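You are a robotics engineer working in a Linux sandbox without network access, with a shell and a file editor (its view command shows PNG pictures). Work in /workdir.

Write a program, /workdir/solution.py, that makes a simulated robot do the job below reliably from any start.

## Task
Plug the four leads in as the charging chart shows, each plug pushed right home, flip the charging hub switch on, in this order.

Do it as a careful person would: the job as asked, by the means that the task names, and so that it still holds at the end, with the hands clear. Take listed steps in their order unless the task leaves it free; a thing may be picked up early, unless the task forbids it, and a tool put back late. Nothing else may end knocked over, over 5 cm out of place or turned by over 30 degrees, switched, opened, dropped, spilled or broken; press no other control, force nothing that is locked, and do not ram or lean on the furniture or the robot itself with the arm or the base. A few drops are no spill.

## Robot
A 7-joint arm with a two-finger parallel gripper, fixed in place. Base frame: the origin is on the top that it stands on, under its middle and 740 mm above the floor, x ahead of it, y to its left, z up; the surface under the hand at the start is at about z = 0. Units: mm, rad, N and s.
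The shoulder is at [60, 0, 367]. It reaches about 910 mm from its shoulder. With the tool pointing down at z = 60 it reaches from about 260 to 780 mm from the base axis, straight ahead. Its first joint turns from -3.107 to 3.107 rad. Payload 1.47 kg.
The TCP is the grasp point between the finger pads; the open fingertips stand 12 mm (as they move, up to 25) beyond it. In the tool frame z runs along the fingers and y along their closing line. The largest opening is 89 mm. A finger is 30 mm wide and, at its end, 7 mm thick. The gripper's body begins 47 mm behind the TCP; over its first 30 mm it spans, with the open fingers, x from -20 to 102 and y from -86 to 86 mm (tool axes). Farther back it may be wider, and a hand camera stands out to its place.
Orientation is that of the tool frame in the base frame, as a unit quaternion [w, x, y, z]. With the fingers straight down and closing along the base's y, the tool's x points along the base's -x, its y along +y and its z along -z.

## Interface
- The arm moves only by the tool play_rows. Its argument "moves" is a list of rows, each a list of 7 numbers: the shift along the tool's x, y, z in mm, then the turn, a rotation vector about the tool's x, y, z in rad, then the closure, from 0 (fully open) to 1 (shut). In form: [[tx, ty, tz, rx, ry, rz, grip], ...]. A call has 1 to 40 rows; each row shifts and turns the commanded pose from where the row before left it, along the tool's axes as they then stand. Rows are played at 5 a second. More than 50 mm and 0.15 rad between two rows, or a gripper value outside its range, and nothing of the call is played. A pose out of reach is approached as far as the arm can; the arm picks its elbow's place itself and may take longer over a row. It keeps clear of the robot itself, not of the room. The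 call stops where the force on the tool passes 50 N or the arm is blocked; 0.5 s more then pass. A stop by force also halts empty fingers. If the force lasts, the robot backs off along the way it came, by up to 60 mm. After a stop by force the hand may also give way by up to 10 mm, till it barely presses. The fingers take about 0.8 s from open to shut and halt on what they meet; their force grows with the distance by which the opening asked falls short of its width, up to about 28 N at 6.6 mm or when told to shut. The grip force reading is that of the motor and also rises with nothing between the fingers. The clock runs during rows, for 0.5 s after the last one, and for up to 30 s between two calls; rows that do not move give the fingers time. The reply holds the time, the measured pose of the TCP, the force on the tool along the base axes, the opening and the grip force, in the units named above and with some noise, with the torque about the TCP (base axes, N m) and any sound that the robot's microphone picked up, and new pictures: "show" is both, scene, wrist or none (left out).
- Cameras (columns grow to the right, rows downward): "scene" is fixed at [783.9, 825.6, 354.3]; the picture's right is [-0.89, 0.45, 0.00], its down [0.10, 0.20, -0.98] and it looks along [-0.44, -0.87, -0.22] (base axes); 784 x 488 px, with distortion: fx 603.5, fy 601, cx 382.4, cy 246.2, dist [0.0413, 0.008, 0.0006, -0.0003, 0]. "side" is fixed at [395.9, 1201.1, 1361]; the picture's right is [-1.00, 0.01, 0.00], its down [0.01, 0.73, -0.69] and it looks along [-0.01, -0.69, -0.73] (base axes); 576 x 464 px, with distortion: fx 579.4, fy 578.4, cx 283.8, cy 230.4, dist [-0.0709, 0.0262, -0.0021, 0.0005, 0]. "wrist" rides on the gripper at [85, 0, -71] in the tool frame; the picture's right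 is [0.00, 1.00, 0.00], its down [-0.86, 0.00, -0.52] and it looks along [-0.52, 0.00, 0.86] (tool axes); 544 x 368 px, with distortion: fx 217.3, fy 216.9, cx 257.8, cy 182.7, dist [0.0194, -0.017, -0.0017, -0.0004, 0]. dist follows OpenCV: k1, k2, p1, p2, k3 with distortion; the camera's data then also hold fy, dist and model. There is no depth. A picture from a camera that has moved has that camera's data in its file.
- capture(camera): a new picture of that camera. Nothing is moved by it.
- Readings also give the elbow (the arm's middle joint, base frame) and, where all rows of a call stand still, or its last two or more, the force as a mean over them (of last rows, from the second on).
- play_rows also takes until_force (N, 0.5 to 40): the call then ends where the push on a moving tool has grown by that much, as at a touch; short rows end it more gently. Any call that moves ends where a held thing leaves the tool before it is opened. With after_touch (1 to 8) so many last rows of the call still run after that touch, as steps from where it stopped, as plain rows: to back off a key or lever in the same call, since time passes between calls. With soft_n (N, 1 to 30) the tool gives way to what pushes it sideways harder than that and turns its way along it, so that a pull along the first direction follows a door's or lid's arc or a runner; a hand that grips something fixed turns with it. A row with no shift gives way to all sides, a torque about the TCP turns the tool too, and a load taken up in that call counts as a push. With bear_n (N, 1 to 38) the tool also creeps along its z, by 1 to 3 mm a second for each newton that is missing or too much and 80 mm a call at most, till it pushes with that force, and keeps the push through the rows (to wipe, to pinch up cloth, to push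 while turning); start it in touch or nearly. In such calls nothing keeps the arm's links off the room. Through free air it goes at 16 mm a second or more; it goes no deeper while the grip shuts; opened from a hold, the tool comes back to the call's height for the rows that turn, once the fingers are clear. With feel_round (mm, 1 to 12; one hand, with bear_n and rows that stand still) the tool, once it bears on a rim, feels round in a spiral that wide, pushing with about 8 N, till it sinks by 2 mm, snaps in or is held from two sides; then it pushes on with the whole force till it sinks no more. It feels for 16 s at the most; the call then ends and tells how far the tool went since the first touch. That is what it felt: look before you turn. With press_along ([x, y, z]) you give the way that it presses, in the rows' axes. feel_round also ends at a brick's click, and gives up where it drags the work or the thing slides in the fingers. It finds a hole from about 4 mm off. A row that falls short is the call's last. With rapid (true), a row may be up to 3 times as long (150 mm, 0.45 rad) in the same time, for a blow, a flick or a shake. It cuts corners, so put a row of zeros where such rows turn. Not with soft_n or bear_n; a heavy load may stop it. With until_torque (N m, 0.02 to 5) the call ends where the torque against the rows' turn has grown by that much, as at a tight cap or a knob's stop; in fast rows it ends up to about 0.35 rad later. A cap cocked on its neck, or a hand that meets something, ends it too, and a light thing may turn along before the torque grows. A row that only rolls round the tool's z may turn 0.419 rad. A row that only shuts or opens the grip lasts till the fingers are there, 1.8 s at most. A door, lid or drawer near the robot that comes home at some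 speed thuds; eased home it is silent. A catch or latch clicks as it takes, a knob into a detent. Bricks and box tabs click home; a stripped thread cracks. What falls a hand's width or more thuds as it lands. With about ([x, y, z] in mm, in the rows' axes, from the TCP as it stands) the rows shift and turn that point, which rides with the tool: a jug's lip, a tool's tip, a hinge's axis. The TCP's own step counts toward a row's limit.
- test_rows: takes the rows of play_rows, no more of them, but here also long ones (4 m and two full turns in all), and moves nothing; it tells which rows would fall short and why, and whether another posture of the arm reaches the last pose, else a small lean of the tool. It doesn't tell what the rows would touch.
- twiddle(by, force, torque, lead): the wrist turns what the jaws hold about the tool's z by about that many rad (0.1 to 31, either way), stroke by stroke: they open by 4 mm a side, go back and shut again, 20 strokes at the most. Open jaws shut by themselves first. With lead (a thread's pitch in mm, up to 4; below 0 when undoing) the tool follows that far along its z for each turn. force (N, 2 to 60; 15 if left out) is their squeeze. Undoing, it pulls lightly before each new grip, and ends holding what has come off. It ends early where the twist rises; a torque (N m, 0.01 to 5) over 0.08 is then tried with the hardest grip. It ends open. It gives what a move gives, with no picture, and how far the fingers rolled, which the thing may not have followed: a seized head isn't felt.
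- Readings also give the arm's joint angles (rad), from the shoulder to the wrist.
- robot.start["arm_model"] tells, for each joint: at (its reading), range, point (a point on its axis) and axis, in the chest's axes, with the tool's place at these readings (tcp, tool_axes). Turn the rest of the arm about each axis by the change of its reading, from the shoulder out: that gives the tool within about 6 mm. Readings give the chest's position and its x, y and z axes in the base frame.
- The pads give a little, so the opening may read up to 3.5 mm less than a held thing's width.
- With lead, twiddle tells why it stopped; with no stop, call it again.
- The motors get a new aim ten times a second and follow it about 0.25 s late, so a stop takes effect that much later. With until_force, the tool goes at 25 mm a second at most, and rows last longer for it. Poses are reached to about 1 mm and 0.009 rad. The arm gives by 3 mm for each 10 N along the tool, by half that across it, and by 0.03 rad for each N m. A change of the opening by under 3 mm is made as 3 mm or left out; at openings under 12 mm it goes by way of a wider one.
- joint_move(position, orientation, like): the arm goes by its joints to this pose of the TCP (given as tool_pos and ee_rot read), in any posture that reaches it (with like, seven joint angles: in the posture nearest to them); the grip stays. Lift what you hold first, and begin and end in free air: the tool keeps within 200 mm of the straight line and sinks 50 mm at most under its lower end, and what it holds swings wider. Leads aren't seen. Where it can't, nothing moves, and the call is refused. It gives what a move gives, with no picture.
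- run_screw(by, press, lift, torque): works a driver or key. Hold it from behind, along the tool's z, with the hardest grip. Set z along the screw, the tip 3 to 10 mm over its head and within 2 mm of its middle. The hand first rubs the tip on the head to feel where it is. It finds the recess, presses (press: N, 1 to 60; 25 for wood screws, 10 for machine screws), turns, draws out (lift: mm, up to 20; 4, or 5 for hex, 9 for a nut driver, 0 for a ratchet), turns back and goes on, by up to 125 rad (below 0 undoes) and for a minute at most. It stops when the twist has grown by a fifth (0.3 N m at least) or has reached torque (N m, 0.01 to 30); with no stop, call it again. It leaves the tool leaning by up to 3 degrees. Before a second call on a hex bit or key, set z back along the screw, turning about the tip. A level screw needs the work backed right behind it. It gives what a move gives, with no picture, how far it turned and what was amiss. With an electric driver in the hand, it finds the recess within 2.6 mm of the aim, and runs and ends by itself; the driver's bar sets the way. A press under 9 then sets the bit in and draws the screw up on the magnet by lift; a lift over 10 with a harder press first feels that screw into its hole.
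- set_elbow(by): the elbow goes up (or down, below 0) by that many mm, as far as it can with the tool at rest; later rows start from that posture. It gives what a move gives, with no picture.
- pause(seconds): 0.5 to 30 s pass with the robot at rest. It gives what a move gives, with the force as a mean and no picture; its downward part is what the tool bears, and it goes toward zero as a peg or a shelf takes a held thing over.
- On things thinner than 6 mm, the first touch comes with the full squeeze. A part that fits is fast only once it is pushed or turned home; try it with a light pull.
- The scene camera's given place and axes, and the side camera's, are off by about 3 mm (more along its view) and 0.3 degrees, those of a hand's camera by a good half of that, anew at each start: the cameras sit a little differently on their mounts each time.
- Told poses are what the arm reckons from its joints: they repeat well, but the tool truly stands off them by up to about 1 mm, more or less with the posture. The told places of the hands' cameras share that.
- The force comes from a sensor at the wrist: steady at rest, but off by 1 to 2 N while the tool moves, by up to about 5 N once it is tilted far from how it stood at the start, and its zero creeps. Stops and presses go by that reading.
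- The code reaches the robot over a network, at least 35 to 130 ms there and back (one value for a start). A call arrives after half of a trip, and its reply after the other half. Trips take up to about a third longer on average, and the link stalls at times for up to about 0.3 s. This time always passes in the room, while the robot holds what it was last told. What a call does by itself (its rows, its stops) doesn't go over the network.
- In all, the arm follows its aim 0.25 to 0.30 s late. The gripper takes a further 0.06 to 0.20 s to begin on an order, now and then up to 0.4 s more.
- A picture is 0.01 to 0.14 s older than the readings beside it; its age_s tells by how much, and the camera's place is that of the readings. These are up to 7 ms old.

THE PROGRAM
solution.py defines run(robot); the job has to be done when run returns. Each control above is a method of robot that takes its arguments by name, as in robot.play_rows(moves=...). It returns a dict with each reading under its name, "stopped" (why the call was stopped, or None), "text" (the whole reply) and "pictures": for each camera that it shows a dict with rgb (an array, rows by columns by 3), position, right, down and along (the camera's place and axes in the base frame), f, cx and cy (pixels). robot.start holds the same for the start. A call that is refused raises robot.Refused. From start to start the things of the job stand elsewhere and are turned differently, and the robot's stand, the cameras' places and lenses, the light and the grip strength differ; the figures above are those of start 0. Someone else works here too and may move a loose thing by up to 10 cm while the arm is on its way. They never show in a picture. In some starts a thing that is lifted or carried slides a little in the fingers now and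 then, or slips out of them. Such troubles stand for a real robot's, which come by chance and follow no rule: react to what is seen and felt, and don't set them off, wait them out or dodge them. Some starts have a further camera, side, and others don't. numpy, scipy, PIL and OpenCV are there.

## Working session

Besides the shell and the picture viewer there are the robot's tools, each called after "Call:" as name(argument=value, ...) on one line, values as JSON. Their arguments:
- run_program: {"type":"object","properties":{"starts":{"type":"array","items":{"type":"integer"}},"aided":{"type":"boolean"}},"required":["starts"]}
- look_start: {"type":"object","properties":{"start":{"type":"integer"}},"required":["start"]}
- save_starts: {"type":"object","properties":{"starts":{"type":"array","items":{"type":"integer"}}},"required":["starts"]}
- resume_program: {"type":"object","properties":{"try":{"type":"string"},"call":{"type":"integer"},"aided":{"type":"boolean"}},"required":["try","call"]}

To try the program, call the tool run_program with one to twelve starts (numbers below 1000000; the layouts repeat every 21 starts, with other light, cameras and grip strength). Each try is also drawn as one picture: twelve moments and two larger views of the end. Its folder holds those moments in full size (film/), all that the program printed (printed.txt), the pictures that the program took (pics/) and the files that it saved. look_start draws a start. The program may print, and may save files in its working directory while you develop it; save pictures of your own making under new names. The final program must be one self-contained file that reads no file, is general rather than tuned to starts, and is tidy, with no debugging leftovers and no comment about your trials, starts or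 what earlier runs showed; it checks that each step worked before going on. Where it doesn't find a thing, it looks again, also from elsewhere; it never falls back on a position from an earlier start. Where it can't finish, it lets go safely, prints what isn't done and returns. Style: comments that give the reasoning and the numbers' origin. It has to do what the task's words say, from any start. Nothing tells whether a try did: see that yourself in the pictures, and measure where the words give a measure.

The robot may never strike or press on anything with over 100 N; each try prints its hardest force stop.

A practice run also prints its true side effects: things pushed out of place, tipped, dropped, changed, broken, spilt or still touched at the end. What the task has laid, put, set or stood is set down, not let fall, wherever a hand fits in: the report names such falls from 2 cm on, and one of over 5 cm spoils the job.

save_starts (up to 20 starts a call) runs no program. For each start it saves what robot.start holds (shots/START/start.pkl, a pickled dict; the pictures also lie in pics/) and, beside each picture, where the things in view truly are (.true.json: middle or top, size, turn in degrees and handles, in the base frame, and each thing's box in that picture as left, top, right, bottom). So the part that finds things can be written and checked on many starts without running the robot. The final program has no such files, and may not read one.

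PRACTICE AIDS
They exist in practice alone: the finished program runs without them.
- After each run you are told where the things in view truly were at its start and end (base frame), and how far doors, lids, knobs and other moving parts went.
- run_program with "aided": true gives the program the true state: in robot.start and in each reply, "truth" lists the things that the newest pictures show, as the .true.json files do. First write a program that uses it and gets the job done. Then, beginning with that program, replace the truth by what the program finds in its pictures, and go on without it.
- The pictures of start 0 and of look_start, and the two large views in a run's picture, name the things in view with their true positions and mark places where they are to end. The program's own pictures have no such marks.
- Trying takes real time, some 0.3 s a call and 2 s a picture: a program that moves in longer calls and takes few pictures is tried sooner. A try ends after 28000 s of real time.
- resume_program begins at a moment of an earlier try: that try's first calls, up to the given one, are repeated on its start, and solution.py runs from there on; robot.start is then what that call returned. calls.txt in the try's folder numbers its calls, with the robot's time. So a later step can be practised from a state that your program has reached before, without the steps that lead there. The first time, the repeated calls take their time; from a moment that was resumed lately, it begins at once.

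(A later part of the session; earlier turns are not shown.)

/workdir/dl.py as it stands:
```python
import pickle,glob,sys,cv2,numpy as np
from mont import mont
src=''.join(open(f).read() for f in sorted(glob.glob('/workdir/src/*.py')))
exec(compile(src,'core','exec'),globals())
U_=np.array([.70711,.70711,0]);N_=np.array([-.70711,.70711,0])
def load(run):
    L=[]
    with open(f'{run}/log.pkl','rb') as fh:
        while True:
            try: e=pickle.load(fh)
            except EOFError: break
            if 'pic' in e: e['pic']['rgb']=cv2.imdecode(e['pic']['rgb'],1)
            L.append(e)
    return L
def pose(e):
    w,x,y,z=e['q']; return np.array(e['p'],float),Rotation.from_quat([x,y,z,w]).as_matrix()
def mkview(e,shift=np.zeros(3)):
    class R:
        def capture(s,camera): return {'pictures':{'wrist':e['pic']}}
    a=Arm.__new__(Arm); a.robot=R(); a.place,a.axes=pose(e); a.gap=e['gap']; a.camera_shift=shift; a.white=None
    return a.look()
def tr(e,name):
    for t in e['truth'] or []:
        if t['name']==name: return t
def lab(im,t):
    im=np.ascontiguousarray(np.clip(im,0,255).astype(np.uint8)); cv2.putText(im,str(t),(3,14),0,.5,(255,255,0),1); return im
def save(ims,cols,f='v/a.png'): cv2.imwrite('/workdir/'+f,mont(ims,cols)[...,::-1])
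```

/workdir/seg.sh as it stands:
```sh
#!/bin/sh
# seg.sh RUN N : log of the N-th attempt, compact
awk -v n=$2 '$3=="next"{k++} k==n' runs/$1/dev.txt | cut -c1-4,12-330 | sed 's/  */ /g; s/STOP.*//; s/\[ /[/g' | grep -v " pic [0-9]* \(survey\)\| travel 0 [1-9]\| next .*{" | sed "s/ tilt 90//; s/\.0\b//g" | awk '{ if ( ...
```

```bash
cd /workdir && sh sum.sh 030 700 | cut -c1-900; cat sum.sh; cat sh2.py | head -40
```

```text
64:  1:port3.+ 2:face(L14) 3:face.+ 4:port2.+ 5:tooth.+ 6:port1.+ 7:baby(L14)(d) 8:baby.+ 9:port4(U63)(L4) 10:port4.+ 11:night.+
 | True [] 2   663.2
65:  1:port2.+ 2:tooth.+ 3:port3.+ 4:face(L4)(d) 5:face.+ 6:port1.+ 7:baby(U43)(L4) 8:baby.+ 9:port4.+ 10:night.+
 | True [] 1   561.4
68:  1:port2.+ 2:tooth.+ 3:baby(d).+ 4:port1(L17) 5:port1.+ 6:port4(L4)[on something] 7:port4(L4)[on something] 8:port4(L17)[on something] 9:night(L11)[on something] 10:night(L11)[on something] 11:night(L11)[on something] 12:face(L14) 13:face.+ 14:port3.+ 15:port4(L4)[caught nothing] 16:night(L11)[on something] 17:port4(L10)[on something] 18:night(L11)[on something] 19:port4(L17)[on something] 20:night(L11)[on something] 21:port4(L17)[on something] 22:night(U63)(L4) 23:night.+ 24:port4(L4)(d) 25:port4(L4)(d) 26:port4.+
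 | True [] 30   924.2
69:  1:port2.+ 2:tooth(d).+ 3:port3.+ 4:face(L14) 5:face.+ 6:port4.+ 7:night(L4)(d) 8:night.+ 9:port1.+ 10:baby(L4)(d) 11:baby.+
 | True [] 3   595.4
70:  1:port2.+ 2:tooth.+ 3:port3.+ 4:face(L14) 5:face(L14) 6:face(L14) 7:face(L4) 8:face.+ 9:port1.+ 10:baby(L4)(d) 11:baby(L14) 12:baby.+ 13:port4(L4)(d) 14:port4..B+ 15:night(U153)(L4) 16:night.+
 | True [] 7   967.6
71:  1:port3.+ 2:face.+ 3:tooth.+ 4:port2.+ 5:port4.+ 6:night(L11) 7:night(U43)(L4) 8:night.+ 9:port1(L17) 10:port1.+ 11:baby(L14)(d) 12:baby(L14)(d) 13:baby.+
 | True [] 4   639.1
76:  1:port3.+ 2:face(L14) 3:face.+ 4:tooth(L11) 5:port2.+ 6:tooth.+ 7:port1.+ 8:baby.+ 9:port4.+ 10:night(U163)(L4)[caught nothing] 11:night(U163)(L4) 12:night[been moved] 13:night[been moved] 14:night(L11) 15:night[the plug] 16:night[the plug] 17:night(L4)[caught nothing] 18:night(L11)(d) 19:night(U43)(L4) 20:night(L4)[on something] 21:night(L11)(d) 22:port4(U83)(L4)[caught nothing] 23:port4(U83)(L4)[caught nothing] 24:port4(U83)(L4)[caught nothing] 25:port4(L4)(d) 26:port4(L17)(d) 27:port4.+ 28:night(L4)(d) 29:night(L4)(d) 30:night(L4)(d) 31:night.+
 | True [] 24  1375.7
78:  1:port2.+ 2:tooth.+ 3:face.+ 4:port3(L4) 5:port3.+ 6:baby(L14)(d) 7:port1.+ 8:baby.+ 9:port4(L4)(d) 10:port4.+ 11:night(U63)(L4) 12:night.+
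 | True [] 3   668.8
79:  1:port2.+ 2:tooth(L4) 3:tooth.+ 4:face.+ 5:port3.+ 6:port1(L17)(L17) 7:port1.+ 8:baby(L4)(d) 9:baby(U63)(L4) 10:baby(L14)(d) 11:baby.B+ 12:port4.+ 13:night(d).+
 | True [] 4   719.8
80:  1:port3.+ 2:face(L4) 3:face(L4)(d) 4:face.+ 5:port2.+ 6:tooth.+ 7:port4(U93)(L4) 8:night(U93)(L4) 9:port4(L17)(d) 10:port4.B+ 11:night(L11)[on something] 12:night(U33)(L4) 13:night.+ 14:port1(L17) 15:port1.+ 16:baby(L4)[on something] 17:baby(L14)(d) 18:baby...+
 | True [] 9   878.4
82:  1:port2.+ 2:tooth.+ 3:port3.+ 4:face(d).+ 5:port1(U93)(L4) 6:port1(L17) 7:port1.+ 8:baby(L4)(d) 9:baby(L14) 10:baby..B+ 11:port4.+ 12:night.+
 | True [] 3   796.6
83:  1:port2.+ 2:tooth.+ 3:port3.+ 4:face(L14)(d) 5:face(L4) 6:face(L14) 7:face(L14) 8:face.+ 9:port4.+ 10:night(d).+ 11:port1.+ 12:baby(U113)(L4) 13:baby(L14)(d) 14:baby(L14) 15:baby.+
 | True [] 6   813.5
#!/bin/sh
for d in runs/$1_*; do printf "%s: " ${d##*start}; grep -E " next |TROUBLE| under |lay out|finish|pic .* behind| try |Error|draw out" $d/dev.txt | awk '{ if ($3=="next") {k++; printf " %d:%s", k,$4} else if ($3=="lay") printf "(L%d)",$6; else if ($3=="under") printf "(U%d)",$4; else if ($3=="draw") printf "(d)"; else if ($3=="try") printf "."; else if ($3=="pic") printf "B"; else if ($3=="finish") printf ($5=="True"?"+":"-"); else {n=NF; printf "[%s %s]", $(n-1),$n} }' | sed -E 's/(\[[a-z ]*\])\1\1+/\1.../g' | cut -c1-${2:-420}; echo " | $(tail -1 $d/printed.txt | cut -c1-80) $(tail -1 $d/dev.txt | cut -c5-11)"; done
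# usage: sh2.py RUN:idx[,idx] ... [xK] [c] -> montage (c = crop round the fingers)
from dl import *
k=1;crop=False;ims=[];cols=None
for a in sys.argv[1:]:
    if a[0]=='x': k=float(a[1:])
    elif a=='c': crop=True
    elif a[0]=='n': cols=int(a[1:])
for a in sys.argv[1:]:
    if ':' not in a: continue
    r,ii=a.split(':'); L=load(glob.glob(f'runs/{r.replace("_","_start")}')[0]); I=[]
    for t in ii.split(','): I+=[int(t)] if t.lstrip('-').isdigit() else [i for i,e in enumerate(L) if e['tag']==t]
    for i in I:
        im=L[i]['pic']['rgb']; im=im[150:310,198:318] if crop else im
        ims.append(lab(cv2.resize(im,None,fx=k,fy=k,interpolation=cv2.INTER_CUBIC),f"{r} {i} {L[i]['tag']}"))
save(ims,cols or max(1,int(1700/ims[0].shape[1])))
```

```bash
cd /workdir && for n in 6 8 9 10; do sh seg.sh 030_start68 $n | grep -vE "travel|pic .* (side|survey)" | cut -c1-190; done
```

```text
#44 | top <purple wide [159. 137.] yaw 1 mis 0.16 | err [22. 23.3 0. ] z [0, 10]> #45 | stereo <purple wide [159. 137.] yaw 1 mis 0.14 roll 0 dip -15 up 1.2 | err [22.6 23.7 3.1] z [0, 10]> 
#51 | top <purple wide [161. 136.] yaw -9 mis 0.14 | err [19.1 23.9 0. ] z [0, 10]> #52 | stereo <purple wide [160. 134.] yaw -7 mis 0.20 roll 0 dip 1 up -4.9 | err [21.1 22.2 -4.8] z [0, 10
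#54 | top <purple round [146. 124.] yaw 176 mis 0.11 | err [25.7 -6. -0.5] z [0, 11]> #55 | stereo <purple round [146. 124.] yaw 169 mis 0.12 roll 0 dip -7 up 2.1 | err [26.7 -4.6 1.8] z [0,
#57 | top <purple round [145. 124.] yaw -11 mis 0.06 | err [3.9 3.8 -0.5] z [0, 11]> #58 | stereo <purple round [145. 124.] yaw -11 mis 0.09 roll 0 dip -4 up 1.9 | err [3.7 4.2 2.9] z [0, 11
```

```bash
cd /workdir && awk '/ next /{k++} k>=6 && k<=10' runs/030_start68/dev.txt | grep -vE "travel|pic .* (side|survey)" | cut -c1-170; python3 sh2.py 030_68:44,51,54,57 x1.5 n2
```

```text
 244  278.8 next port4 {'port3': 166, 'face': 121, 'port4': 105, 'night': 145}
 247  282.3 pic 44 top
 247  282.3 top <purple wide [159. 137.] yaw 1 mis 0.16 | err [22.  23.3  0. ] tilt 90 z [0.0, 10.0]>
 251  284.1 stereo <purple wide [159. 137.] yaw 1 mis 0.14 roll 0 dip -15 up 1.2 | err [22.6 23.7  3.1] tilt 90 z [0.0, 10.0]>
 251  284.1 litter [708.3 622.0]
 251  284.1 lay out 129.01578 4 16.71
 256  294.9 touch [0.5 -1.0 12.2] [-0.2 0.4 1.3] STOP 3: the force on the tool 
 257  295.9 TROUBLE a finger landed on something
 260  301.8 next port4 {'port3': 156, 'face': 113, 'port4': -91, 'night': -54}
 263  305.4 pic 47 top
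 263  305.4 top <purple wide [160. 136.] yaw -2 mis 0.13 | err [21.8 22.4  0. ] tilt 90 z [0.0, 10.0]>
 267  307.8 stereo <purple wide [160. 136.] yaw -4 mis 0.13 roll 0 dip -18 up -1.8 | err [21.7 23.   1. ] tilt 90 z [0.0, 10.0]>
 267  307.8 litter [647.1 564.5]
 267  307.8 lay out 60.03 4 16.38
 272  316.5 touch [-0.2 -0.4 10.0] [0.0 0.3 0.2] STOP 4: the force on the tool 
 273  317.6 TROUBLE a finger landed on something
 277  321.5 next port4 {'port3': 159, 'face': 119, 'port4': -87, 'night': -66}
 279  324.1 pic 51 top
 279  324.1 top <purple wide [161. 136.] yaw -9 mis 0.14 | err [19.1 23.9  0. ] tilt 90 z [0.0, 10.0]>
 284  326.7 stereo <purple wide [160. 134.] yaw -7 mis 0.20 roll 0 dip 1 up -4.9 | err [21.1 22.2 -4.8] tilt 90 z [0.0, 10.0]>
 284  326.7 lay out 269.33 17 6.0
 289  335.1 touch [0.3 0.9 12.4] [0.1 0.7 1.1] STOP 4: the force on the tool 
 290  336.8 TROUBLE a finger landed on something
 292  338.8 next night {'port3': 158, 'face': 115, 'port4': 170, 'night': -52}
 295  343.1 pic 54 top
 295  343.1 top <purple round [146. 124.] yaw 176 mis 0.11 | err [25.7 -6.  -0.5] tilt 90 z [0.0, 11.0]>
 300  345.5 stereo <purple round [146. 124.] yaw 169 mis 0.12 roll 0 dip -7 up 2.1 | err [26.7 -4.6  1.8] tilt 90 z [0.0, 11.0]>
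 300  345.5 litter [340.0 287.7]
 300  345.5 lay out 180.17264 11 36.95
 305  353.5 touch [-0.2 -0.6 11.1] [-0.1 0.4 -0.3] STOP 3: the force on the tool 
 306  354.7 TROUBLE a finger landed on something
 308  356.6 next night {'port3': 161, 'face': 120, 'port4': 170, 'night': -55}
 311  361.0 pic 57 top
 311  361.0 top <purple round [145. 124.] yaw -11 mis 0.06 | err [ 3.9  3.8 -0.5] tilt 90 z [0.0, 11.0]>
 316  362.9 stereo <purple round [145. 124.] yaw -11 mis 0.09 roll 0 dip -4 up 1.9 | err [3.7 4.2 2.9] tilt 90 z [0.0, 11.0]>
 316  362.9 litter [467.1 396.7]
 316  362.9 lay out 197.9 11 6.01
 321  370.7 touch [0.0 0.8 9.8] [-0.3 0.6 0.4] STOP 4: the force on the tool 
 322  371.9 TROUBLE a finger landed on something
```

View /workdir/v/a.png

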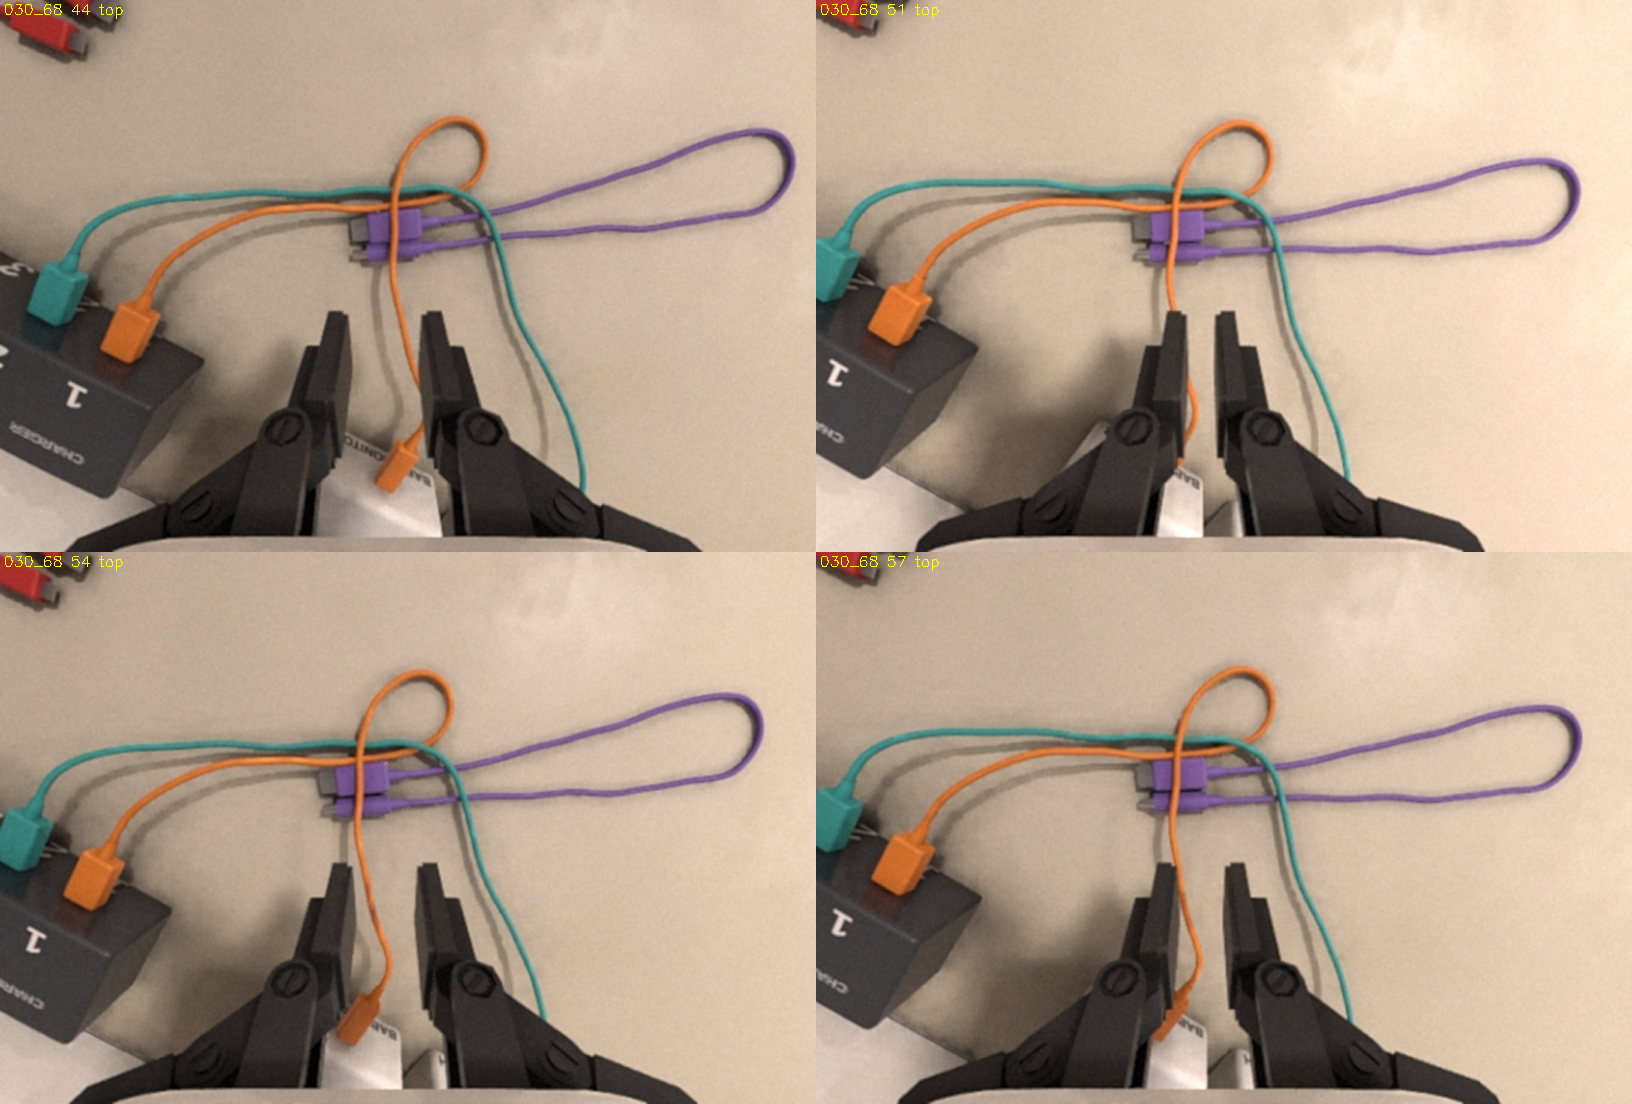

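```bash
cd /workdir && cat src/c_plugs.py
```

```text
# ---------------------------------------------------------------- plugs and leads in pictures

BODY = 30.0             # a plug's body is this long; 10 of strain relief follow, then the cable
BEVEL = 1.7             # the body's edges are rounded off by about this
CABLE = 4.0             # the cable's thickness
SHOWN = 0.7             # a plug's colour fills 0.8 of its outline or more, a bend of cable 0.6 at most


class Shape:
    """A kind of plug. Its frame lies in the body's front face, x along the tip, y across the flat."""

    def __init__(self, name, width, height, tip, tip_width, tip_height):
        self.name, self.width, self.height, self.tip = name, width, height, tip
        self.round = width == height
        body = [self.ring(x, width - 2 * less, height - 2 * less, self.round)
                for x, less in ((0, BEVEL), (-BEVEL, 0), (BEVEL - BODY, 0), (-BODY, BEVEL))]
        relief = [self.ring(-BODY, 7, 7, True), self.ring(-BODY - 10, 4.5, 4.5, True)]
        metal = [self.ring(x, tip_width, tip_height, self.round) for x in (0, tip)]
        self.parts = [np.concatenate(part) for part in (body, relief, metal)]

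    @staticmethod
    def ring(x, width, height, rounded):
        if rounded:
            return np.array([[x, width / 2 * np.cos(a), height / 2 * np.sin(a)] for a in np.arange(12) * np.pi / 6])
        return np.array([[x, y * (width / 2 - less), z * (height / 2 - BEVEL + less)]
                         for y in (-1, 1) for z in (-1, 1) for less in (0, BEVEL)])

    def rest(self, roll=0.0, dip=0.0):
        """The height of the body's middle when the plug lies on the table, so tilted."""
        return -((np.concatenate(self.parts) + [BODY / 2, 0, 0]) @ frame(0, roll, dip)[2]).min()


# Sizes as measured in close pictures.
WIDE = Shape("wide", 17.0, 10.0, 9.0, 12.0, 4.5)
NARROW = Shape("narrow", 14.0, 9.0, 6.0, 8.5, 3.0)
ROUND = Shape("round", 11.0, 11.0, 10.0, 5.5, 5.5)


def chroma(rgb, white):
    """Colour as a complex number: its angle is the hue, which shade and blur leave alone."""
    r = rgb / white
    return (r[..., 0] - (r[..., 1] + r[..., 2]) / 2 + 0.866j * (r[..., 1] - r[..., 2])) / (r.mean(-1) + 0.1)


def paint(view, white, colours):
    """Gives the view one layer for each lead colour: how far each pixel is covered by it."""
    tint = chroma(cv2.GaussianBlur(view.rgb, (0, 0), 0.5), white)
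    apart = np.array([np.abs(np.angle(tint / colour)) for colour in colours])
    nearest = apart.argmin(0)
    # Highlights keep about half of a lead's saturation; the table shows less than a tenth.
    view.layers = [(np.clip((np.abs(tint) / abs(colour) - 0.2) / 0.35, 0, 1)
                    * (nearest == k) * (apart[k] < 0.45) * view.free).astype(np.float32)
                   for k, colour in enumerate(colours)]
    view.leads = np.max(view.layers, 0)


def inside(outline, pixels):
    """How many pixels deep each pixel lies inside the convex hull of the outline's points."""
    hull = outline[cv2.convexHull(outline.astype(np.float32), returnPoints=False)[:, 0]]
    edges = np.roll(hull, -1, 0) - hull
    normals = np.c_[-edges[:, 1], edges[:, 0]] / (np.linalg.norm(edges, axis=1)[:, None] + 1e-9)
    return (pixels @ normals.T - (hull * normals).sum(1)).min(1)


class Plug:
    """A plug's pose, how badly its outline matched the pictures (0 is perfect) and how much of what is in sight has its colour."""

    def __init__(self, colour, shape, middle, yaw, roll=0.0, dip=0.0):
        self.colour, self.shape, self.middle = colour, shape, np.asarray(middle, float)
        self.yaw, self.roll, self.dip, self.axes = yaw, roll, dip, frame(yaw, roll, dip)
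        self.place = self.middle + BODY / 2 * self.axes[:, 0]
        self.width = np.ptp(shape.parts[0] @ frame(0, roll)[1])     # as it lies
        self.misfit, self.shown = np.inf, 0.0

    def at(self, x):
        return self.place + x * self.axes[:, 0]

    def moved(self, by):
        return Plug(self.colour, self.shape, self.middle + by, self.yaw, self.roll, self.dip)

    def resting(self, table, dip):
        """The plug at the same spot with that dip, just touching the table."""
        middle = np.r_[self.middle[:2], table + self.shape.rest(self.roll, dip)]
        return Plug(self.colour, self.shape, middle, self.yaw, self.roll, dip)

    def depth(self, view, pixels, part):
        return inside(view.pixel(self.shape.parts[part] @ self.axes.T + self.place), pixels)

    def beside(self, view, points):
        """Which points of a grid show clear of the plug."""
        pixels = view.pixel(points).reshape(-1, 2)
        return np.maximum(self.depth(view, pixels, 0), self.depth(view, pixels, 1)).reshape(points.shape[:2]) < -1.5

    def cover(self, view, pixels, blur):
        """How far the plug's coloured parts would cover these pixels."""
        depth = np.maximum(self.depth(view, pixels, 0), self.depth(view, pixels, 1))
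        if (view.place - self.place) @ self.axes[:, 0] > 0:     # seen from ahead, the metal tip hides some
            depth = np.minimum(depth, -self.depth(view, pixels, 2))
        return 0.5 + 0.5 * np.tanh((depth + 0.1) / blur)

    def window(self, view, margin):
        """The pixels round the plug, and what they show: its colour's cover and a weight."""
        scale = view.focal[0] / np.linalg.norm(self.middle - view.place)
        outline = view.pixel(np.concatenate(self.shape.parts[:2]) @ self.axes.T + self.place)
        low = np.maximum(outline.min(0) - margin * scale, 0).astype(int)
        high = np.minimum(outline.max(0) + margin * scale, np.array(view.free.shape[::-1]) - 1).astype(int)
        pixels = np.stack(np.meshgrid(np.arange(low[0], high[0] + 1), np.arange(low[1], high[1] + 1)), -1).reshape(-1, 2)
        cable = view.pixel(Shape.ring(0, 12, 12, True)[:, None] @ self.axes.T + [self.at(-BODY - 9), self.at(-BODY - 30)])
        pixels = pixels[(inside(outline, pixels) > -margin * scale) & (inside(cable.reshape(-1, 2), pixels) < 0)]
        column, row = pixels.T
        own = view.layers[self.colour][row, column]
        others = ndimage.grey_dilation(view.leads - view.layers[self.colour], 3)[row, column]
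        return pixels.astype(float), own, view.free[row, column] * (1 - others) / scale

    def fitted(self, views, free=(0, 1, 3)):
        """The pose that best explains the outline; of x, y, z, yaw, roll and dip only the free ones change."""
        free, first = list(free), np.r_[self.middle, self.yaw, self.roll, self.dip]
        scale = np.array([1, 1, 1, 0.05, 0.15, 0.05])[free]

        def posed(steps):
            v = first.copy()
            v[free] += steps * scale
            return Plug(self.colour, self.shape, v[:3], *v[3:])

        def misses(steps, windows, blur):
            plug = posed(steps)
            parts = [(plug.cover(view, pixels, blur) - own) * weight for view, (pixels, own, weight) in zip(views, windows)]
            return np.concatenate(parts + [0.02 * steps])       # a weak pull toward the first guess

        steps = np.zeros(len(free))
        for margin, blur in ((7, 1.8), (4, 0.8)):
            windows = [posed(steps).window(view, margin) for view in views]
            steps = least_squares(misses, steps, args=(windows, blur), max_nfev=12, ftol=1e-3).x
        plug = posed(steps)
        wrong = area = coloured = 0.0
        for view in views:
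            pixels, own, weight = plug.window(view, 3)
            cover = plug.cover(view, pixels, 0.8)
            wrong += ((cover - own) ** 2) @ weight ** 2
            area += cover @ weight ** 2
            coloured += (cover * own) @ weight ** 2
        whole = len(views) * BODY * plug.width
        plug.shown = coloured / max(area, 0.3 * whole)
        plug.misfit = (wrong + 0.3 * max(0.0, 0.9 * whole - area)) / whole    # what is hidden counts a little
        plug.misfit += 0.05 * abs(np.sin(plug.roll))                          # plugs seldom lie on edge
        return plug


def spot_plugs(view, colour, shape, table, usable, count=3):
    """Rough poses of plugs of one colour and shape that lie on the table, by a template on its plane."""
    cell = 1.5
    steps = np.arange(-400, 400, cell)
    centre = view.on_plane(view.centre, table * UP, UP)
    grid = plane_grid(np.r_[(centre[:2] + view.place[:2]) / 2, table + shape.height / 2], heading(0), heading(np.pi / 2), steps, steps)
    own = view.sample(view.layers[colour], grid) * usable(grid)
    rows, columns = np.nonzero(ndimage.uniform_filter(own, 6) > 0.55)
    if not len(rows):
        return []
    crop = np.s_[max(rows.min() - 25, 0):rows.max() + 25, max(columns.min() - 25, 0):columns.max() + 25]
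    own, grid = own[crop], grid[crop]
    x, y = np.meshgrid(*[np.arange(-22, 23) * cell] * 2)
    yaws = np.arange(36) * np.pi / 18
    scores = []
    for yaw in yaws:
        along, across = x * np.cos(yaw) + y * np.sin(yaw), np.abs(y * np.cos(yaw) - x * np.sin(yaw))
        body = (np.abs(along) < BODY / 2) & (across < shape.width / 2)
        tail = (along <= -BODY / 2) & (along > -BODY / 2 - 14) & (across < 3)
        rim = (np.abs(along) < BODY / 2 + 7) & (across < shape.width / 2 + 5) & ~body & ~tail
        scores.append(cv2.filter2D(own, -1, ((1.0 * body + 1.0 * tail - 0.8 * rim) / (body | tail).sum()).astype(np.float32)))
    best, turned = np.max(scores, 0), np.argmax(scores, 0)
    peaks = np.argwhere((best == ndimage.maximum_filter(best, 13)) & (best > 0.35))
    peaks = sorted(map(tuple, peaks), key=lambda peak: -best[peak])[:count]
    return [Plug(colour, shape, np.r_[grid[peak][:2], table + shape.rest(roll)], yaws[turned[peak]], roll)
            for peak in peaks for roll in ((0.0,) if shape.round else (0.0, np.pi / 2))]


# A point of a cable, its way toward the plug, the run of cable from the plug's middle, and a picture that shows it.
Spot = collections.namedtuple("Spot", "point yaw run view")


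def follow_cable(views, plug, table, length):
    """Spots on the cable behind a plug: the smoothest line that keeps to its colour, out of many grown side by side."""
    bends = np.linspace(-0.72, 0.72, 19)
    points, yaws = np.r_[plug.at(-BODY - 8)[:2], table + CABLE / 2][None], np.array([plug.yaw])
    scores, lines, best, found = np.zeros(1), [[]], 0.0, []
    for run in range(int(BODY / 2) + 18, length, 10):
        ways = (yaws[:, None] + bends).ravel()
        back = -np.c_[np.cos(ways), np.sin(ways), 0 * ways]
        steps = np.repeat(points, len(bends), 0)[:, None] + back[:, None] * np.array([4.0, 7.0, 10.0])[:, None]
        sight = np.array([view.sample(view.free, steps).min(1) > 0.9 for view in views])
        chosen, each = sight.argmax(0), np.arange(len(ways))    # the first picture that shows the step
        own = np.array([view.sample(view.layers[plug.colour], steps).mean(1) for view in views])[chosen, each]
        any_lead = np.array([view.sample(view.leads, steps).mean(1) for view in views])[chosen, each]
        # Its own colour gains, bare table loses, and under another lead it may go either way.
        gains = (scores[:, None] - 0.4 * bends ** 2).ravel() + 0.55 * own + 0.45 * any_lead - 0.5
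        order = np.argsort(-gains)
        cells = np.c_[steps[order, -1, :2] / 1.5, ways[order] / 0.15].round()
        kept = order[np.sort(np.unique(cells, axis=0, return_index=True)[1])[:150]]
        kept = kept[gains[kept] > best - 1.8]
        if not len(kept):
            break
        lines = [lines[k // len(bends)] + [Spot(steps[k, -1], ways[k], run, views[chosen[k]])] * int(own[k] > 0.6) for k in kept]
        points, yaws, scores = steps[kept, -1], ways[kept], gains[kept]
        if scores[0] > best:
            best, found = scores[0], lines[0]
    return found


def patch_at(view, colour, point, half):
    """One lead's cover in a square of the table, in half millimetres."""
    steps = np.arange(-half, half + 0.1, 0.5)
    return view.sample(view.layers[colour], plane_grid(point, heading(0), heading(np.pi / 2), steps, steps))


def runs_under(view, point, colour, other):
    """Whether, about this point, the other lead cuts this one in two and so lies on top of it."""
    pieces, count = ndimage.label(ndimage.binary_opening(patch_at(view, colour, point, 22) > 0.4))
    near = [ndimage.distance_transform_edt(pieces != k, 0.5) < 1.2 * CABLE
            for k in range(1, count + 1) if (pieces == k).sum() > 60]
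    return ((patch_at(view, other, point, 22) > 0.6) & (np.sum(near, 0) > 1)).sum() > 12
```

```bash
cd /workdir && cat src/e_sight.py; cat dl.py ed.py
```

```text
# ---------------------------------------------------------------- the camera's place

def camera_shift(view, arm):
    """How far the hand camera sits off its told place (tool frame), from the open fingers' outline."""
    inner, tip = arm.gap / 2, finger_reach(arm.gap)
    edges = []      # points on the outline, each with the edge's direction
    for side in (-1, 1):
        edges += [([FINGER_HALF, side * (inner + y), tip], [0, 1, 0]) for y in (2.5, 3.5, 4.5)]
        edges += [([x, side * inner, tip], [1, 0, 0]) for x in np.linspace(-10, 10, 9)]
        edges += [([-FINGER_HALF, side * inner, tip - z], [0, 0, 1]) for z in np.linspace(5, 28, 9)]
    points, ways = (np.array(part, float) for part in zip(*edges))

    def shown(points):
        return view.pixel(points @ arm.axes.T + arm.place)

    at = shown(points)
    along = shown(points + ways) - at
    normals = np.c_[along[:, 1], -along[:, 0]] / np.linalg.norm(along, axis=1)[:, None]
    pads = shown(np.sign(points) * [0, inner + 3, 0] - [0, 0, 2])
    normals *= np.sign(((at - pads) * normals).sum(1))[:, None]
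    steps = np.arange(-9, 9.01, 0.25)
    grey = ndimage.gaussian_filter(view.rgb.mean(2), 0.6)
    profiles = ndimage.map_coordinates(grey, [at[:, k, None] + normals[:, k, None] * steps for k in (1, 0)])
    slopes = np.gradient(profiles, 0.25, axis=1)
    near = slopes[:, 4:-4].argmax(1)[:, None] + np.arange(9)
    weights = np.take_along_axis(slopes, near, 1)
    weights = np.clip(weights - 0.5 * weights.max(1, keepdims=True), 1e-6, None)
    found = at + normals * ((weights * steps[near]).sum(1) / weights.sum(1))[:, None]
    sharp = slopes.max(1) > 15
    fit = least_squares(lambda shift: ((shown(points - shift) - found) * normals).sum(1) * sharp, np.zeros(3),
                        loss="soft_l1", f_scale=0.2)
    shift = fit.x - [-0.3, 0.0, 1.5]     # what this measure reads for a camera in its told place
    return shift if sharp.mean() > 0.6 and np.abs(shift).max() < 7 else np.zeros(3)


# ---------------------------------------------------------------- hub, docks and chart in pictures

HUB_HALF, HUB_DEPTH, HUB_TOP = 93.0, 64.0, 50.0
PORTS_AT = np.array([60.0, 20.0, -20.0, -60.0])     # ports 1 to 4, to the left of the face's middle
SOCKET_HEIGHT = 29.8                                # of ports and docks' sockets alike
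SWITCH_AT = np.array([-60.0, -46.0, 59.0])          # the rocker's top, in the station's axes


def table_colour(view):
    """The table fills most of the picture's upper half whenever the hand looks down at it."""
    return np.median(view.rgb[:view.rgb.shape[0] // 2].reshape(-1, 3), 0)


def spot_hub(view):
    """The station's rough pose from the hub: a dark box with a red rocker near one end. None if not seen."""
    white = table_colour(view)
    tint = chroma(cv2.GaussianBlur(view.rgb, (0, 0), 0.7), white)
    red = (np.abs(np.angle(tint)) < 0.25) & (np.abs(tint) > 0.45) & (view.free > 0)
    dark = np.maximum(np.clip((0.55 - (view.rgb / white).max(2)) / 0.15, 0, 1), red)[::2, ::2]
    corners = np.array(list(itertools.product((-HUB_HALF, HUB_HALF), (-HUB_DEPTH, 0), (0, HUB_TOP))))
    pixels = np.argwhere(view.free[::2, ::2] > 0)
    dark, pixels = dark[tuple(pixels.T)], 2.0 * pixels[:, ::-1]

    def depth(v, chosen):
        station = Station(np.r_[v[:2], 0], v[2])
        return inside(view.pixel(corners @ station.axes + station.origin), pixels[chosen])

    def contrast(v, chosen):
        deep = depth(v, chosen)
        within, around = dark[chosen][deep > 0], dark[chosen][(deep < 0) & (deep > -8)]
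        return within.mean() - around.mean() if min(len(within), len(around)) > 60 else 0.0

    best, found = 0.5, None
    count, labels = cv2.connectedComponents(cv2.morphologyEx(red.astype(np.uint8), cv2.MORPH_OPEN, np.ones((4, 4))))
    for pixel in ndimage.center_of_mass(red, labels, range(1, count)):
        rocker = view.on_plane(pixel[::-1], SWITCH_AT[2] * UP, UP)
        near = np.linalg.norm(view.on_plane(pixels, 25 * UP, UP) - rocker, axis=1) < 240
        guesses = [np.r_[(rocker - SWITCH_AT @ Station(rocker, yaw).axes)[:2], yaw] for yaw in np.arange(48) * np.pi / 24]
        guess = max(guesses, key=lambda v: contrast(v, near))
        near = np.abs(depth(guess, np.s_[:])) < 14
        if contrast(guess, near) < 0.3:
            continue
        v = least_squares(lambda v: 0.5 + 0.5 * np.tanh(depth(v, near) / 2) - dark[near], guess, x_scale=[1, 1, 0.01]).x
        if contrast(v, np.s_[:]) > best and np.linalg.norm(v[:2] - guess[:2]) < 20:
            best, found = contrast(v, np.s_[:]), Station(np.r_[v[:2], 0], v[2])
    return found


def face_picture(view, station, middle, half_width, half_height, cell=0.25):
    """A patch of the row's face as one who stands before it sees it: grey values, where they count, their places."""
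    grid = plane_grid(middle, -station.left, -UP, np.arange(-half_width, half_width + cell / 2, cell),
                      np.arange(-half_height, half_height + cell / 2, cell))
    return view.sample(view.rgb.max(2), grid), view.sample(view.free * (view.leads < 0.7), grid), grid


def socket_response(grey, clear, shape, cell=0.25):
    """How much each place of a face picture looks like a socket: a dark hole, in a bright rim or wall."""
    x, y = np.abs(np.meshgrid(np.arange(-10, 10 + cell / 2, cell), np.arange(-7, 7 + cell / 2, cell)))
    if shape is WIDE:       # the rim of a port measures 14.2 by 6.8
        depth = np.minimum(6.7 - x, 3.0 - y)
        parts = np.abs(depth) < 0.55, (np.abs(depth) > 1.2) & (depth > -2.4)
    else:                   # a dock's slot measures 10 by 4, its round hole 6.5 across
        depth = 3.25 - np.hypot(x, y) if shape.round else np.minimum(5 - x, 2 - y)
        parts = (depth < -0.2) & (depth > -2.2), depth > 0.2
    kernels = [(part / part.sum()).astype(np.float32) for part in parts]
    shares = [cv2.filter2D(clear, -1, kernel) for kernel in kernels]
    bright, dark = (cv2.filter2D(np.log(grey + 12) * clear, -1, kernel) / (share + 1e-6)
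                    for kernel, share in zip(kernels, shares))
    return (bright - dark) * (np.minimum(*shares) > 0.6)


def spot_socket(view, station, socket, reach):
    """Where a socket shows within reach of its reckoned place, as a point of the face; None if it doesn't."""
    grey, clear, grid = face_picture(view, station, socket.place, reach + 10, reach + 7)
    response = socket_response(grey, clear, socket.shape)[28:-28, 40:-40]
    row, column = np.unravel_index(response.argmax(), response.shape)
    around = response[max(row - 1, 0):row + 2, max(column - 1, 0):column + 2]
    if around.size < 9 or around.min() < (0.06 if socket.shape is WIDE else 0.3):
        return None
    return grid[row + 28, column + 40]


def measure_hub(view, station):
    """The station's pose from the row of ports, whose spacing gives the distance. None if they don't show."""
    best, rough = 0.0, None
    for out, swing in itertools.product(np.arange(-21, 22, 3), np.radians(np.arange(-6, 6.1, 2))):
        trial = Station(station.at(0, out, 0), station.yaw + swing)
        grey, clear, grid = face_picture(view, trial, trial.at(0, 0, SOCKET_HEIGHT), 95, 12, 0.5)
        response = np.minimum(socket_response(grey, clear, WIDE, 0.5), 0.3)[14:-14]
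        together = sum(response[:, 80 * k + 20:80 * k + 121] for k in range(4))
        if together.max() > best:
            row, column = np.unravel_index(together.argmax(), together.shape)
            best, rough = together.max(), Station(grid[row + 14, column + 140] - SOCKET_HEIGHT * UP, trial.yaw)
    if rough is None:
        return None
    seen = [(left, spot_socket(view, rough, Socket("", WIDE, rough.at(left, 0, SOCKET_HEIGHT)), 2.5)) for left in PORTS_AT]
    seen = [(left, view.pixel(point)) for left, point in seen if point is not None]
    if len(seen) < 3:
        return None

    def misses(v):
        trial = Station(v[:3], v[3])
        shown = [view.pixel(trial.at(left, 0, SOCKET_HEIGHT)) - pixel for left, pixel in seen]
        return np.r_[np.ravel(shown), 0.3 * v[2]]      # the hub stands on the table, at about z = 0

    fit = least_squares(misses, np.r_[rough.origin, rough.yaw], loss="soft_l1", f_scale=0.4, x_scale=[1, 1, 1, 0.01])
    return Station(fit.x[:3], fit.x[3]) if abs(fit.x[2]) < 5 and np.median(np.abs(fit.fun)) < 0.6 else None


def ink(grey):
    """How much darker than its paper each pixel of a line of text is."""
    paper = cv2.morphologyEx(grey, cv2.MORPH_CLOSE, np.ones((len(grey) // 2 | 1,) * 2))
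    return 1 - grey / np.maximum(paper, 1)


def cut_out(text):
    spans = []
    for axis, share in ((1, 0.45), (0, 0.35)):
        profile = ndimage.gaussian_filter1d(text.mean(axis), 1.0)
        marked = np.nonzero(profile >= share * np.percentile(profile, 90))[0]
        spans.append(slice(marked[0], marked[-1] + 1))
    return text[tuple(spans)]


def likeness(name, label):
    """How well a name from the chart matches a dock's label, on which names are 66 to 78 wide."""
    def strokes(text):      # without what is the same all along a line, such as the dock's lower edge
        return cv2.GaussianBlur(text, (0, 0), 1.5) - cv2.blur(text, (41, 1))

    return max(cv2.matchTemplate(strokes(label), strokes(cv2.resize(name, (2 * width, 2 * height), interpolation=cv2.INTER_AREA)),
                                 cv2.TM_CCOEFF_NORMED).max() for width in range(66, 79) for height in (7, 8, 10))


def spot_docks(view, station):
    """The docks' sockets in a picture of the row: dark holes in a white face, each with a name below."""
    middle = station.at(station.local(view.place)[0], 0, SOCKET_HEIGHT)
    grey, clear, grid = face_picture(view, station, middle, 170, 16, 0.5)
    responses = [socket_response(grey, clear, shape, 0.5) for shape in (NARROW, ROUND)]
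    wall = cv2.medianBlur(np.clip(grey, 0, 255).astype(np.uint8), 41)
    best = np.max(responses, 0) * (wall > 0.45 * table_colour(view).mean())
    best *= (np.abs(station.local(grid)[..., 0]) > HUB_HALF + 30) & (np.abs(grid[..., 2] - middle[2]) < 7)
    docks = []
    for peak in map(tuple, np.argwhere((best == ndimage.maximum_filter(best, 81)) & (best > 0.55))):
        dock = Socket("dock", (NARROW, ROUND)[int(responses[1][peak] > responses[0][peak])], grid[peak])
        place = spot_socket(view, station, dock, 2)
        sides = view.sample(view.rgb.max(2), (grid[peak] + np.outer([-30, -20, -12, 12, 20, 30], station.left))[None])
        if place is not None and np.median(np.abs(sides / wall[peak] - 1)) < 0.25:
            dock.place, dock.seen_from = place, view.place
            dock.label = ink(face_picture(view, station, place - 19 * UP, 42, 10, 0.5)[0])
            docks.append(dock)
    return docks


def read_chart(view, white):
    """The chart's rows from the top, each as (the bar's colour, the dock's name). None if it is not all seen."""
    tint = chroma(cv2.GaussianBlur(view.rgb, (0, 0), 0.6), white)
    vivid = ((np.abs(tint) > 0.27) & (view.free > 0) & ((view.rgb / white).max(2) > 0.3)).astype(np.uint8)
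    lines = np.zeros_like(vivid)
    for rise in range(-6, 7):
        stroke = cv2.line(np.zeros((13, 51), np.uint8), (0, 6 - rise), (50, 6 + rise), 1)
        lines |= cv2.morphologyEx(vivid, cv2.MORPH_OPEN, stroke)
    count, labels = cv2.connectedComponents(lines)
    bars = []
    for label in range(1, count):
        rows, columns = np.nonzero(labels == label)
        length = np.ptp(columns)
        if length > 55 and len(rows) < length ** 2 / 8:
            ends = np.array([columns.max(), columns.min()], float)     # the hand camera shows the chart upside down
            colour = tint[rows, columns]
            bars.append((np.c_[ends, np.polyval(np.polyfit(columns, rows, 1), ends)],
                         colour[np.abs(colour) >= np.percentile(np.abs(colour), 70)].mean()))
    bars.sort(key=lambda bar: -bar[0][:, 1].mean())
    sheet = np.array([[x, row] for row in range(4) for x in (0, 1)], np.float32)   # bars run from x = 0 to 1
    for group in itertools.combinations(bars[:12], 4):
        ends = np.concatenate([bar[0] for bar in group])
        to_picture = cv2.findHomography(sheet, ends)[0]
        hues = [abs(np.angle(a[1] / b[1])) for a, b in itertools.combinations(group, 2)]
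        if to_picture is None or min(hues) < 0.25 or np.abs(cv2.perspectiveTransform(sheet[None], to_picture) - ends).max() > 4:
            continue
        rows = []
        for row, (_, colour) in enumerate(group):   # the name stands in a box at the bar's right end
            box = np.stack(np.meshgrid(np.linspace(1.03, 1.8, 240), row + np.linspace(-0.38, 0.16, 44)), -1)
            at = cv2.perspectiveTransform(box, to_picture).astype(np.float32)
            if cv2.remap(view.free, at, None, cv2.INTER_NEAREST).mean() > 0.97:
                rows.append((colour, cut_out(ink(cv2.remap(view.rgb.mean(2), at, None, cv2.INTER_CUBIC)))))
        if len(rows) == 4:
            return rows
    return None
import pickle,glob,sys,cv2,numpy as np
from mont import mont
src=''.join(open(f).read() for f in sorted(glob.glob('/workdir/src/*.py')))
exec(compile(src,'core','exec'),globals())
U_=np.array([.70711,.70711,0]);N_=np.array([-.70711,.70711,0])
def load(run):
    L=[]
    with open(f'{run}/log.pkl','rb') as fh:
        while True:
            try: e=pickle.load(fh)
            except EOFError: break
            if 'pic' in e: e['pic']['rgb']=cv2.imdecode(e['pic']['rgb'],1)
            L.append(e)
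    return L
def pose(e):
    w,x,y,z=e['q']; return np.array(e['p'],float),Rotation.from_quat([x,y,z,w]).as_matrix()
def mkview(e,shift=np.zeros(3)):
    class R:
        def capture(s,camera): return {'pictures':{'wrist':e['pic']}}
    a=Arm.__new__(Arm); a.robot=R(); a.place,a.axes=pose(e); a.gap=e['gap']; a.camera_shift=shift; a.white=None
    return a.look()
def tr(e,name):
    for t in e['truth'] or []:
        if t['name']==name: return t
def lab(im,t):
    im=np.ascontiguousarray(np.clip(im,0,255).astype(np.uint8)); cv2.putText(im,str(t),(3,14),0,.5,(255,255,0),1); return im
def save(ims,cols,f='v/a.png'): cv2.imwrite('/workdir/'+f,mont(ims,cols)[...,::-1])
def edit(p,*pairs):
    p='/workdir/'+p; s=open(p).read()
    for a,b in pairs:
        if isinstance(a,tuple):
            i=s.index(a[0]); k=s.index(a[1],i) if a[1] else len(s); s=s[:i]+b+s[k:]
        else:
            assert s.count(a)==1,(p,a,s.count(a)); s=s.replace(a,b)
    open(p,'w').write(s)
```

```bash
cd /workdir && awk '/ next /{k++} (k>=10 && k<=24)' runs/030_start76/dev.txt | grep -vE "travel|pic .* (side|survey)|stereo" | cut -c1-150
```

```text
 359  490.6 next night {'night': -60}
 362  496.1 pic 61 top
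 362  496.1 top <purple round [ 16. 229.] yaw 126 mis 0.01 | err [ 0.4 -0.6 -0.3] tilt 90 z [-1.0, 12.0]>
 371  505.9 pic 64 cross
 371  505.9 under 163 [45.5 80.3 2.2]
 371  505.9 lay out 85.520454 4 188.37
 377  519.2 touch [0.1 -0.29 0.73] [0.3 0.0 0.9] STOP 6: the force on the tool 
 379  521.7 gap 1.2
 382  525.2 TROUBLE the fingers caught nothing
 386  531.6 next night {'night': -61}
 389  537.8 pic 66 top
 389  537.8 top <purple round [ 13. 228.] yaw 126 mis 0.02 | err [ 0.5 -0.4 -0.3] tilt 90 z [-1.0, 12.0]>
 398  549.0 pic 69 cross
 401  555.0 pic 70 cross
 401  555.0 under 163 [44.2 79.7 2.2]
 401  555.0 lay out 100.27 4 187.88
 407  567.7 touch [0.43 -0.11 -0.92] [0.2 -0.2 1.3] STOP 6: the force on the tool 
 409  570.2 gap 1.6
 411  572.8 lay down [-330.0 0.7 0.0] -0.58 0.0 253
 417  594.3 not there [-1.18 0.65 1.43 1.87 -0.39 1.35 -1.97] 25 every row is in reach
 432  617.5 next night {'night': -145}
 435  623.3 pic 77 top
 435  623.3 top <purple round [-120.   71.] yaw -163 mis 0.29 | err [113.5   0.   -0.3] tilt 90 z [-1.0, 12.0]>
 441  626.7 litter [2.45 2.45]
 443  629.1 pic 80 hover
 443  629.1 hover <purple round [-130.   86.] yaw -176 mis 0.39 | err [128.1  18.2  -0.3] tilt 90 z [-1.0, 12.0]>
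 443  629.1 TROUBLE the plug has been moved
 455  646.8 next night {'night': -142}
 458  652.5 pic 87 top
 458  652.5 top <purple round [-120.   71.] yaw -164 mis 0.26 | err [113.3   0.9  -0.3] tilt 90 z [-1.0, 12.0]>
 464  655.8 litter [0.95 0.95]
 466  658.3 pic 90 hover
 466  658.3 hover <purple round [-130.   86.] yaw -177 mis 0.42 | err [127.9  19.7  -0.3] tilt 90 z [-1.0, 12.0]>
 466  658.3 TROUBLE the plug has been moved
 478  675.9 next night {'night': -142}
 481  681.6 pic 97 top
 481  681.6 top <purple round [-120.   71.] yaw -164 mis 0.25 | err [112.7   1.3  -0.3] tilt 90 z [-1.0, 12.0]>
 487  684.8 lay out 1.27 11 21.0
 494  694.6 touch [-1.24 -0.09 -0.4] [-0.1 0.3 0.8] STOP 6: the force on the tool 
 496  697.1 gap 3.2
 498  699.7 lay down [0.3 130.0 0.0] -0.69 0.0 103
 506  716.9 next night {'night': -100}
 510  724.0 pic 101 top
 510  724.0 top <purple round [-17.  62.] yaw 41 mis 0.16 | err [30.8 -0.4 -0.3] tilt 90 z [-1.0, 13.0]>
 517  727.6 litter [352.9 305.6]
 517  727.6 TROUBLE the hand does not fit at the plug
 522  737.9 next night {'night': 164}
 524  741.8 pic 105 top
 524  741.8 top <purple round [-15.  62.] yaw -143 mis 0.19 | err [-2.3 -1.3 -0.3] tilt 90 z [-1.0, 13.0]>
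 530  744.9 litter [198.9 188.3]
 530  744.9 TROUBLE the hand does not fit at the plug
 532  749.9 next night {'night': 223}
 536  757.0 pic 109 top
 536  757.0 top <purple round [-16.  62.] yaw 41 mis 0.16 | err [31.3 -0.5 -0.3] tilt 90 z [-1.0, 13.0]>
 543  761.3 lay out 15.45 4 78.05
 550  772.4 touch [0.56 -0.39 2.65] [-0.1 0.6 2.1] STOP 6: the force on the tool 
 552  774.9 gap 0.0
 555  778.2 TROUBLE the fingers caught nothing
 559  784.5 next night {'night': 281}
 561  788.6 pic 113 top
 561  788.6 top <purple round [-14.  66.] yaw 34 mis 0.08 | err [31.6  0.4 -0.3] tilt 90 z [-1.0, 13.0]>
 567  792.9 litter [329.3 293.7]
 567  792.9 lay out 156.66 11 4.0
 572  801.1 touch [-0.37 0.09 -1.11] [0.2 -0.4 1.4] STOP 6: the force on the tool 
 574  803.8 gap 10.8
 574  803.8 draw out
 577  807.5 lay down [-49.5 120.2 0.0] 1.82 0.0 103
 585  818.7 next night {'night': 309}
 589  825.9 pic 117 top
 589  825.9 top <purple round [-6. 73.] yaw 18 mis 0.03 | err [ 0.1  0.1 -0.3] tilt 90 z [-2.0, 13.0]>
 595  829.3 under 43 [-41.5 95.3 2.2]
 595  829.3 lay out 23.93 4 87.33
 603  844.4 touch [0.5 -0.17 -0.47] [0.1 0.1 1.1] STOP 6: the force on the tool 
 605  846.9 gap 2.0
 607  849.6 lay down [-109.4 109.8 0.0] -0.06 0.0 83
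 615  861.6 next night {'night': 307}
 619  869.0 pic 121 top
 619  869.0 top <purple round [-7. 71.] yaw 16 mis 0.03 | err [-1.2  0.5 -0.3] tilt 90 z [-1.0, 12.0]>
 625  872.3 litter [170.2 167.1]
 625  872.3 lay out 96.26 4 63.23
 634  888.0 touch [-0.1 1.2 6.8] [0.7 0.2 2.2] STOP 4: the force on the tool 
 635  889.2 TROUBLE a finger landed on something
 637  894.7 next night {'night': 369}
 639  896.8 pic 125 top
 639  896.8 top <purple round [-4. 69.] yaw 16 mis 0.08 | err [-1.1  0.6 -0.3] tilt 90 z [-2.0, 13.0]>
 645  900.2 litter [154.2 153.8]
 645  900.2 lay out 141.64 11 26.0
 651  912.3 touch [-0.31 0.06 -0.62] [-0.5 -0.1 1.0] STOP 6: the force on the tool 
 653  914.8 gap 10.8
 653  914.8 draw out
 656  919.3 lay down [-175.0 0.4 0.0] 2.8 0.0 103
 664  930.4 pic 128 check
 664  930.4 check port1 0.58 0.51 0.07
 664  930.4 check port2 1.49 0.19 0.07
 664  930.4 check port3 2.36 -0.57 0.07
 664  930.4 check port4 3.48 4.04 1.17
 666  932.0 pic 129 check
 666  932.0 check port4 6.16 -14.59 0.46
 668  933.7 pic 130 check
 668  933.7 check port4 5.77 -10.1 0.52
 671  938.0 pic 131 check
 671  938.0 check baby 1.31 -0.19 0.05
 671  938.0 check tooth -0.43 0.29 0.02
 678  948.3 pic 132 check
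 678  948.3 check face 2.1 -0.06 0.01
 682  953.1 next port4 {'port4': -133, 'night': 357}
 684  957.9 pic 134 top
 684  957.9 top <purple wide [-45.  24.] yaw -36 mis 0.09 | err [ 0.6  0.6 -2.8] tilt 80 z [-2.0, 17.0]>
 690  961.9 under 83 [-44.6 104.3 2.2]
 690  961.9 lay out 35.913525 4 143.26
 695  973.1 touch [0.36 0.61 1.98] [0.0 -0.1 2.3] STOP 6: the force on the tool 
 697  975.6 gap 0.0
 700  979.1 TROUBLE the fingers caught nothing
 702  981.1 next port4 {'port4': -127, 'night': 387}
 704  986.0 pic 138 top
 704  986.0 top <purple wide [-44.  24.] yaw -35 mis 0.10 | err [ 0.9  1.2 -2.8] tilt 80 z [-2.0, 17.0]>
 710  990.5 under 83 [-44.0 103.8 2.2]
 710  990.5 lay out 37.0 4 150.06
 712  994.5 refused [-1.05 0.49 1.4 2.85 1.2 -0.49 0.53] [-1.49 0.47 1.21 2.85 0.21 0.02 0.55] it found no way there; nothing moved
 718 1003.8 touch [-0.65 0.15 1.55] [0.5 -0.2 1.8] STOP 6: the force on the tool 
 720 1006.1 gap 0.4
 723 1009.6 TROUBLE the fingers caught nothing
 725 1015.5 next port4 {'port4': -147, 'night': 363}
 727 1020.4 pic 142 top
 727 1020.4 top <purple wide [-42.  27.] yaw -33 mis 0.08 | err [ 0.   0.7 -2.8] tilt 80 z [-2.0, 17.0]>
 733 1024.4 under 83 [-42.9 107.1 2.2]
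 733 1024.4 lay out 46.87 4 134.51
 738 1034.5 touch [0.25 0.2 1.08] [0.0 -0.3 2.5] STOP 6: the force on the tool 
 740 1037.0 gap 0.4
 743 1040.6 TROUBLE the fingers caught nothing
```

```bash
cd /workdir && cat runs/02[0-9]*/dev.txt runs/030*/dev.txt | awk '$3=="gap" && $4<5 {print $4}' | sort -n | uniq -c | tr '\n' ' '; echo; grep -h "^ *[0-9]* *[0-9.]* touch" runs/030*/dev.txt | tr -d '[]' | awk '{print int($6*2+100.5)/2-50}' | sort -n | uniq -c | tr '\n' ' '
```

```text
      4 0.0       2 0.4       1 1.2       1 1.5       2 1.6       4 1.9       8 2.0       2 2.1       1 2.2      13 2.3      10 2.4       3 2.5       3 2.6      11 2.7      14 2.8      10 2.9       5 3.0       3 3.1       4 3.2 
     45 -1     106 -0.5       9 0       3 0.5       2 1       1 1.5       2 2       1 2.5       1 7       1 8       1 9       1 9.5       5 10       1 10.5       1 11       2 12       2 12.5 
```

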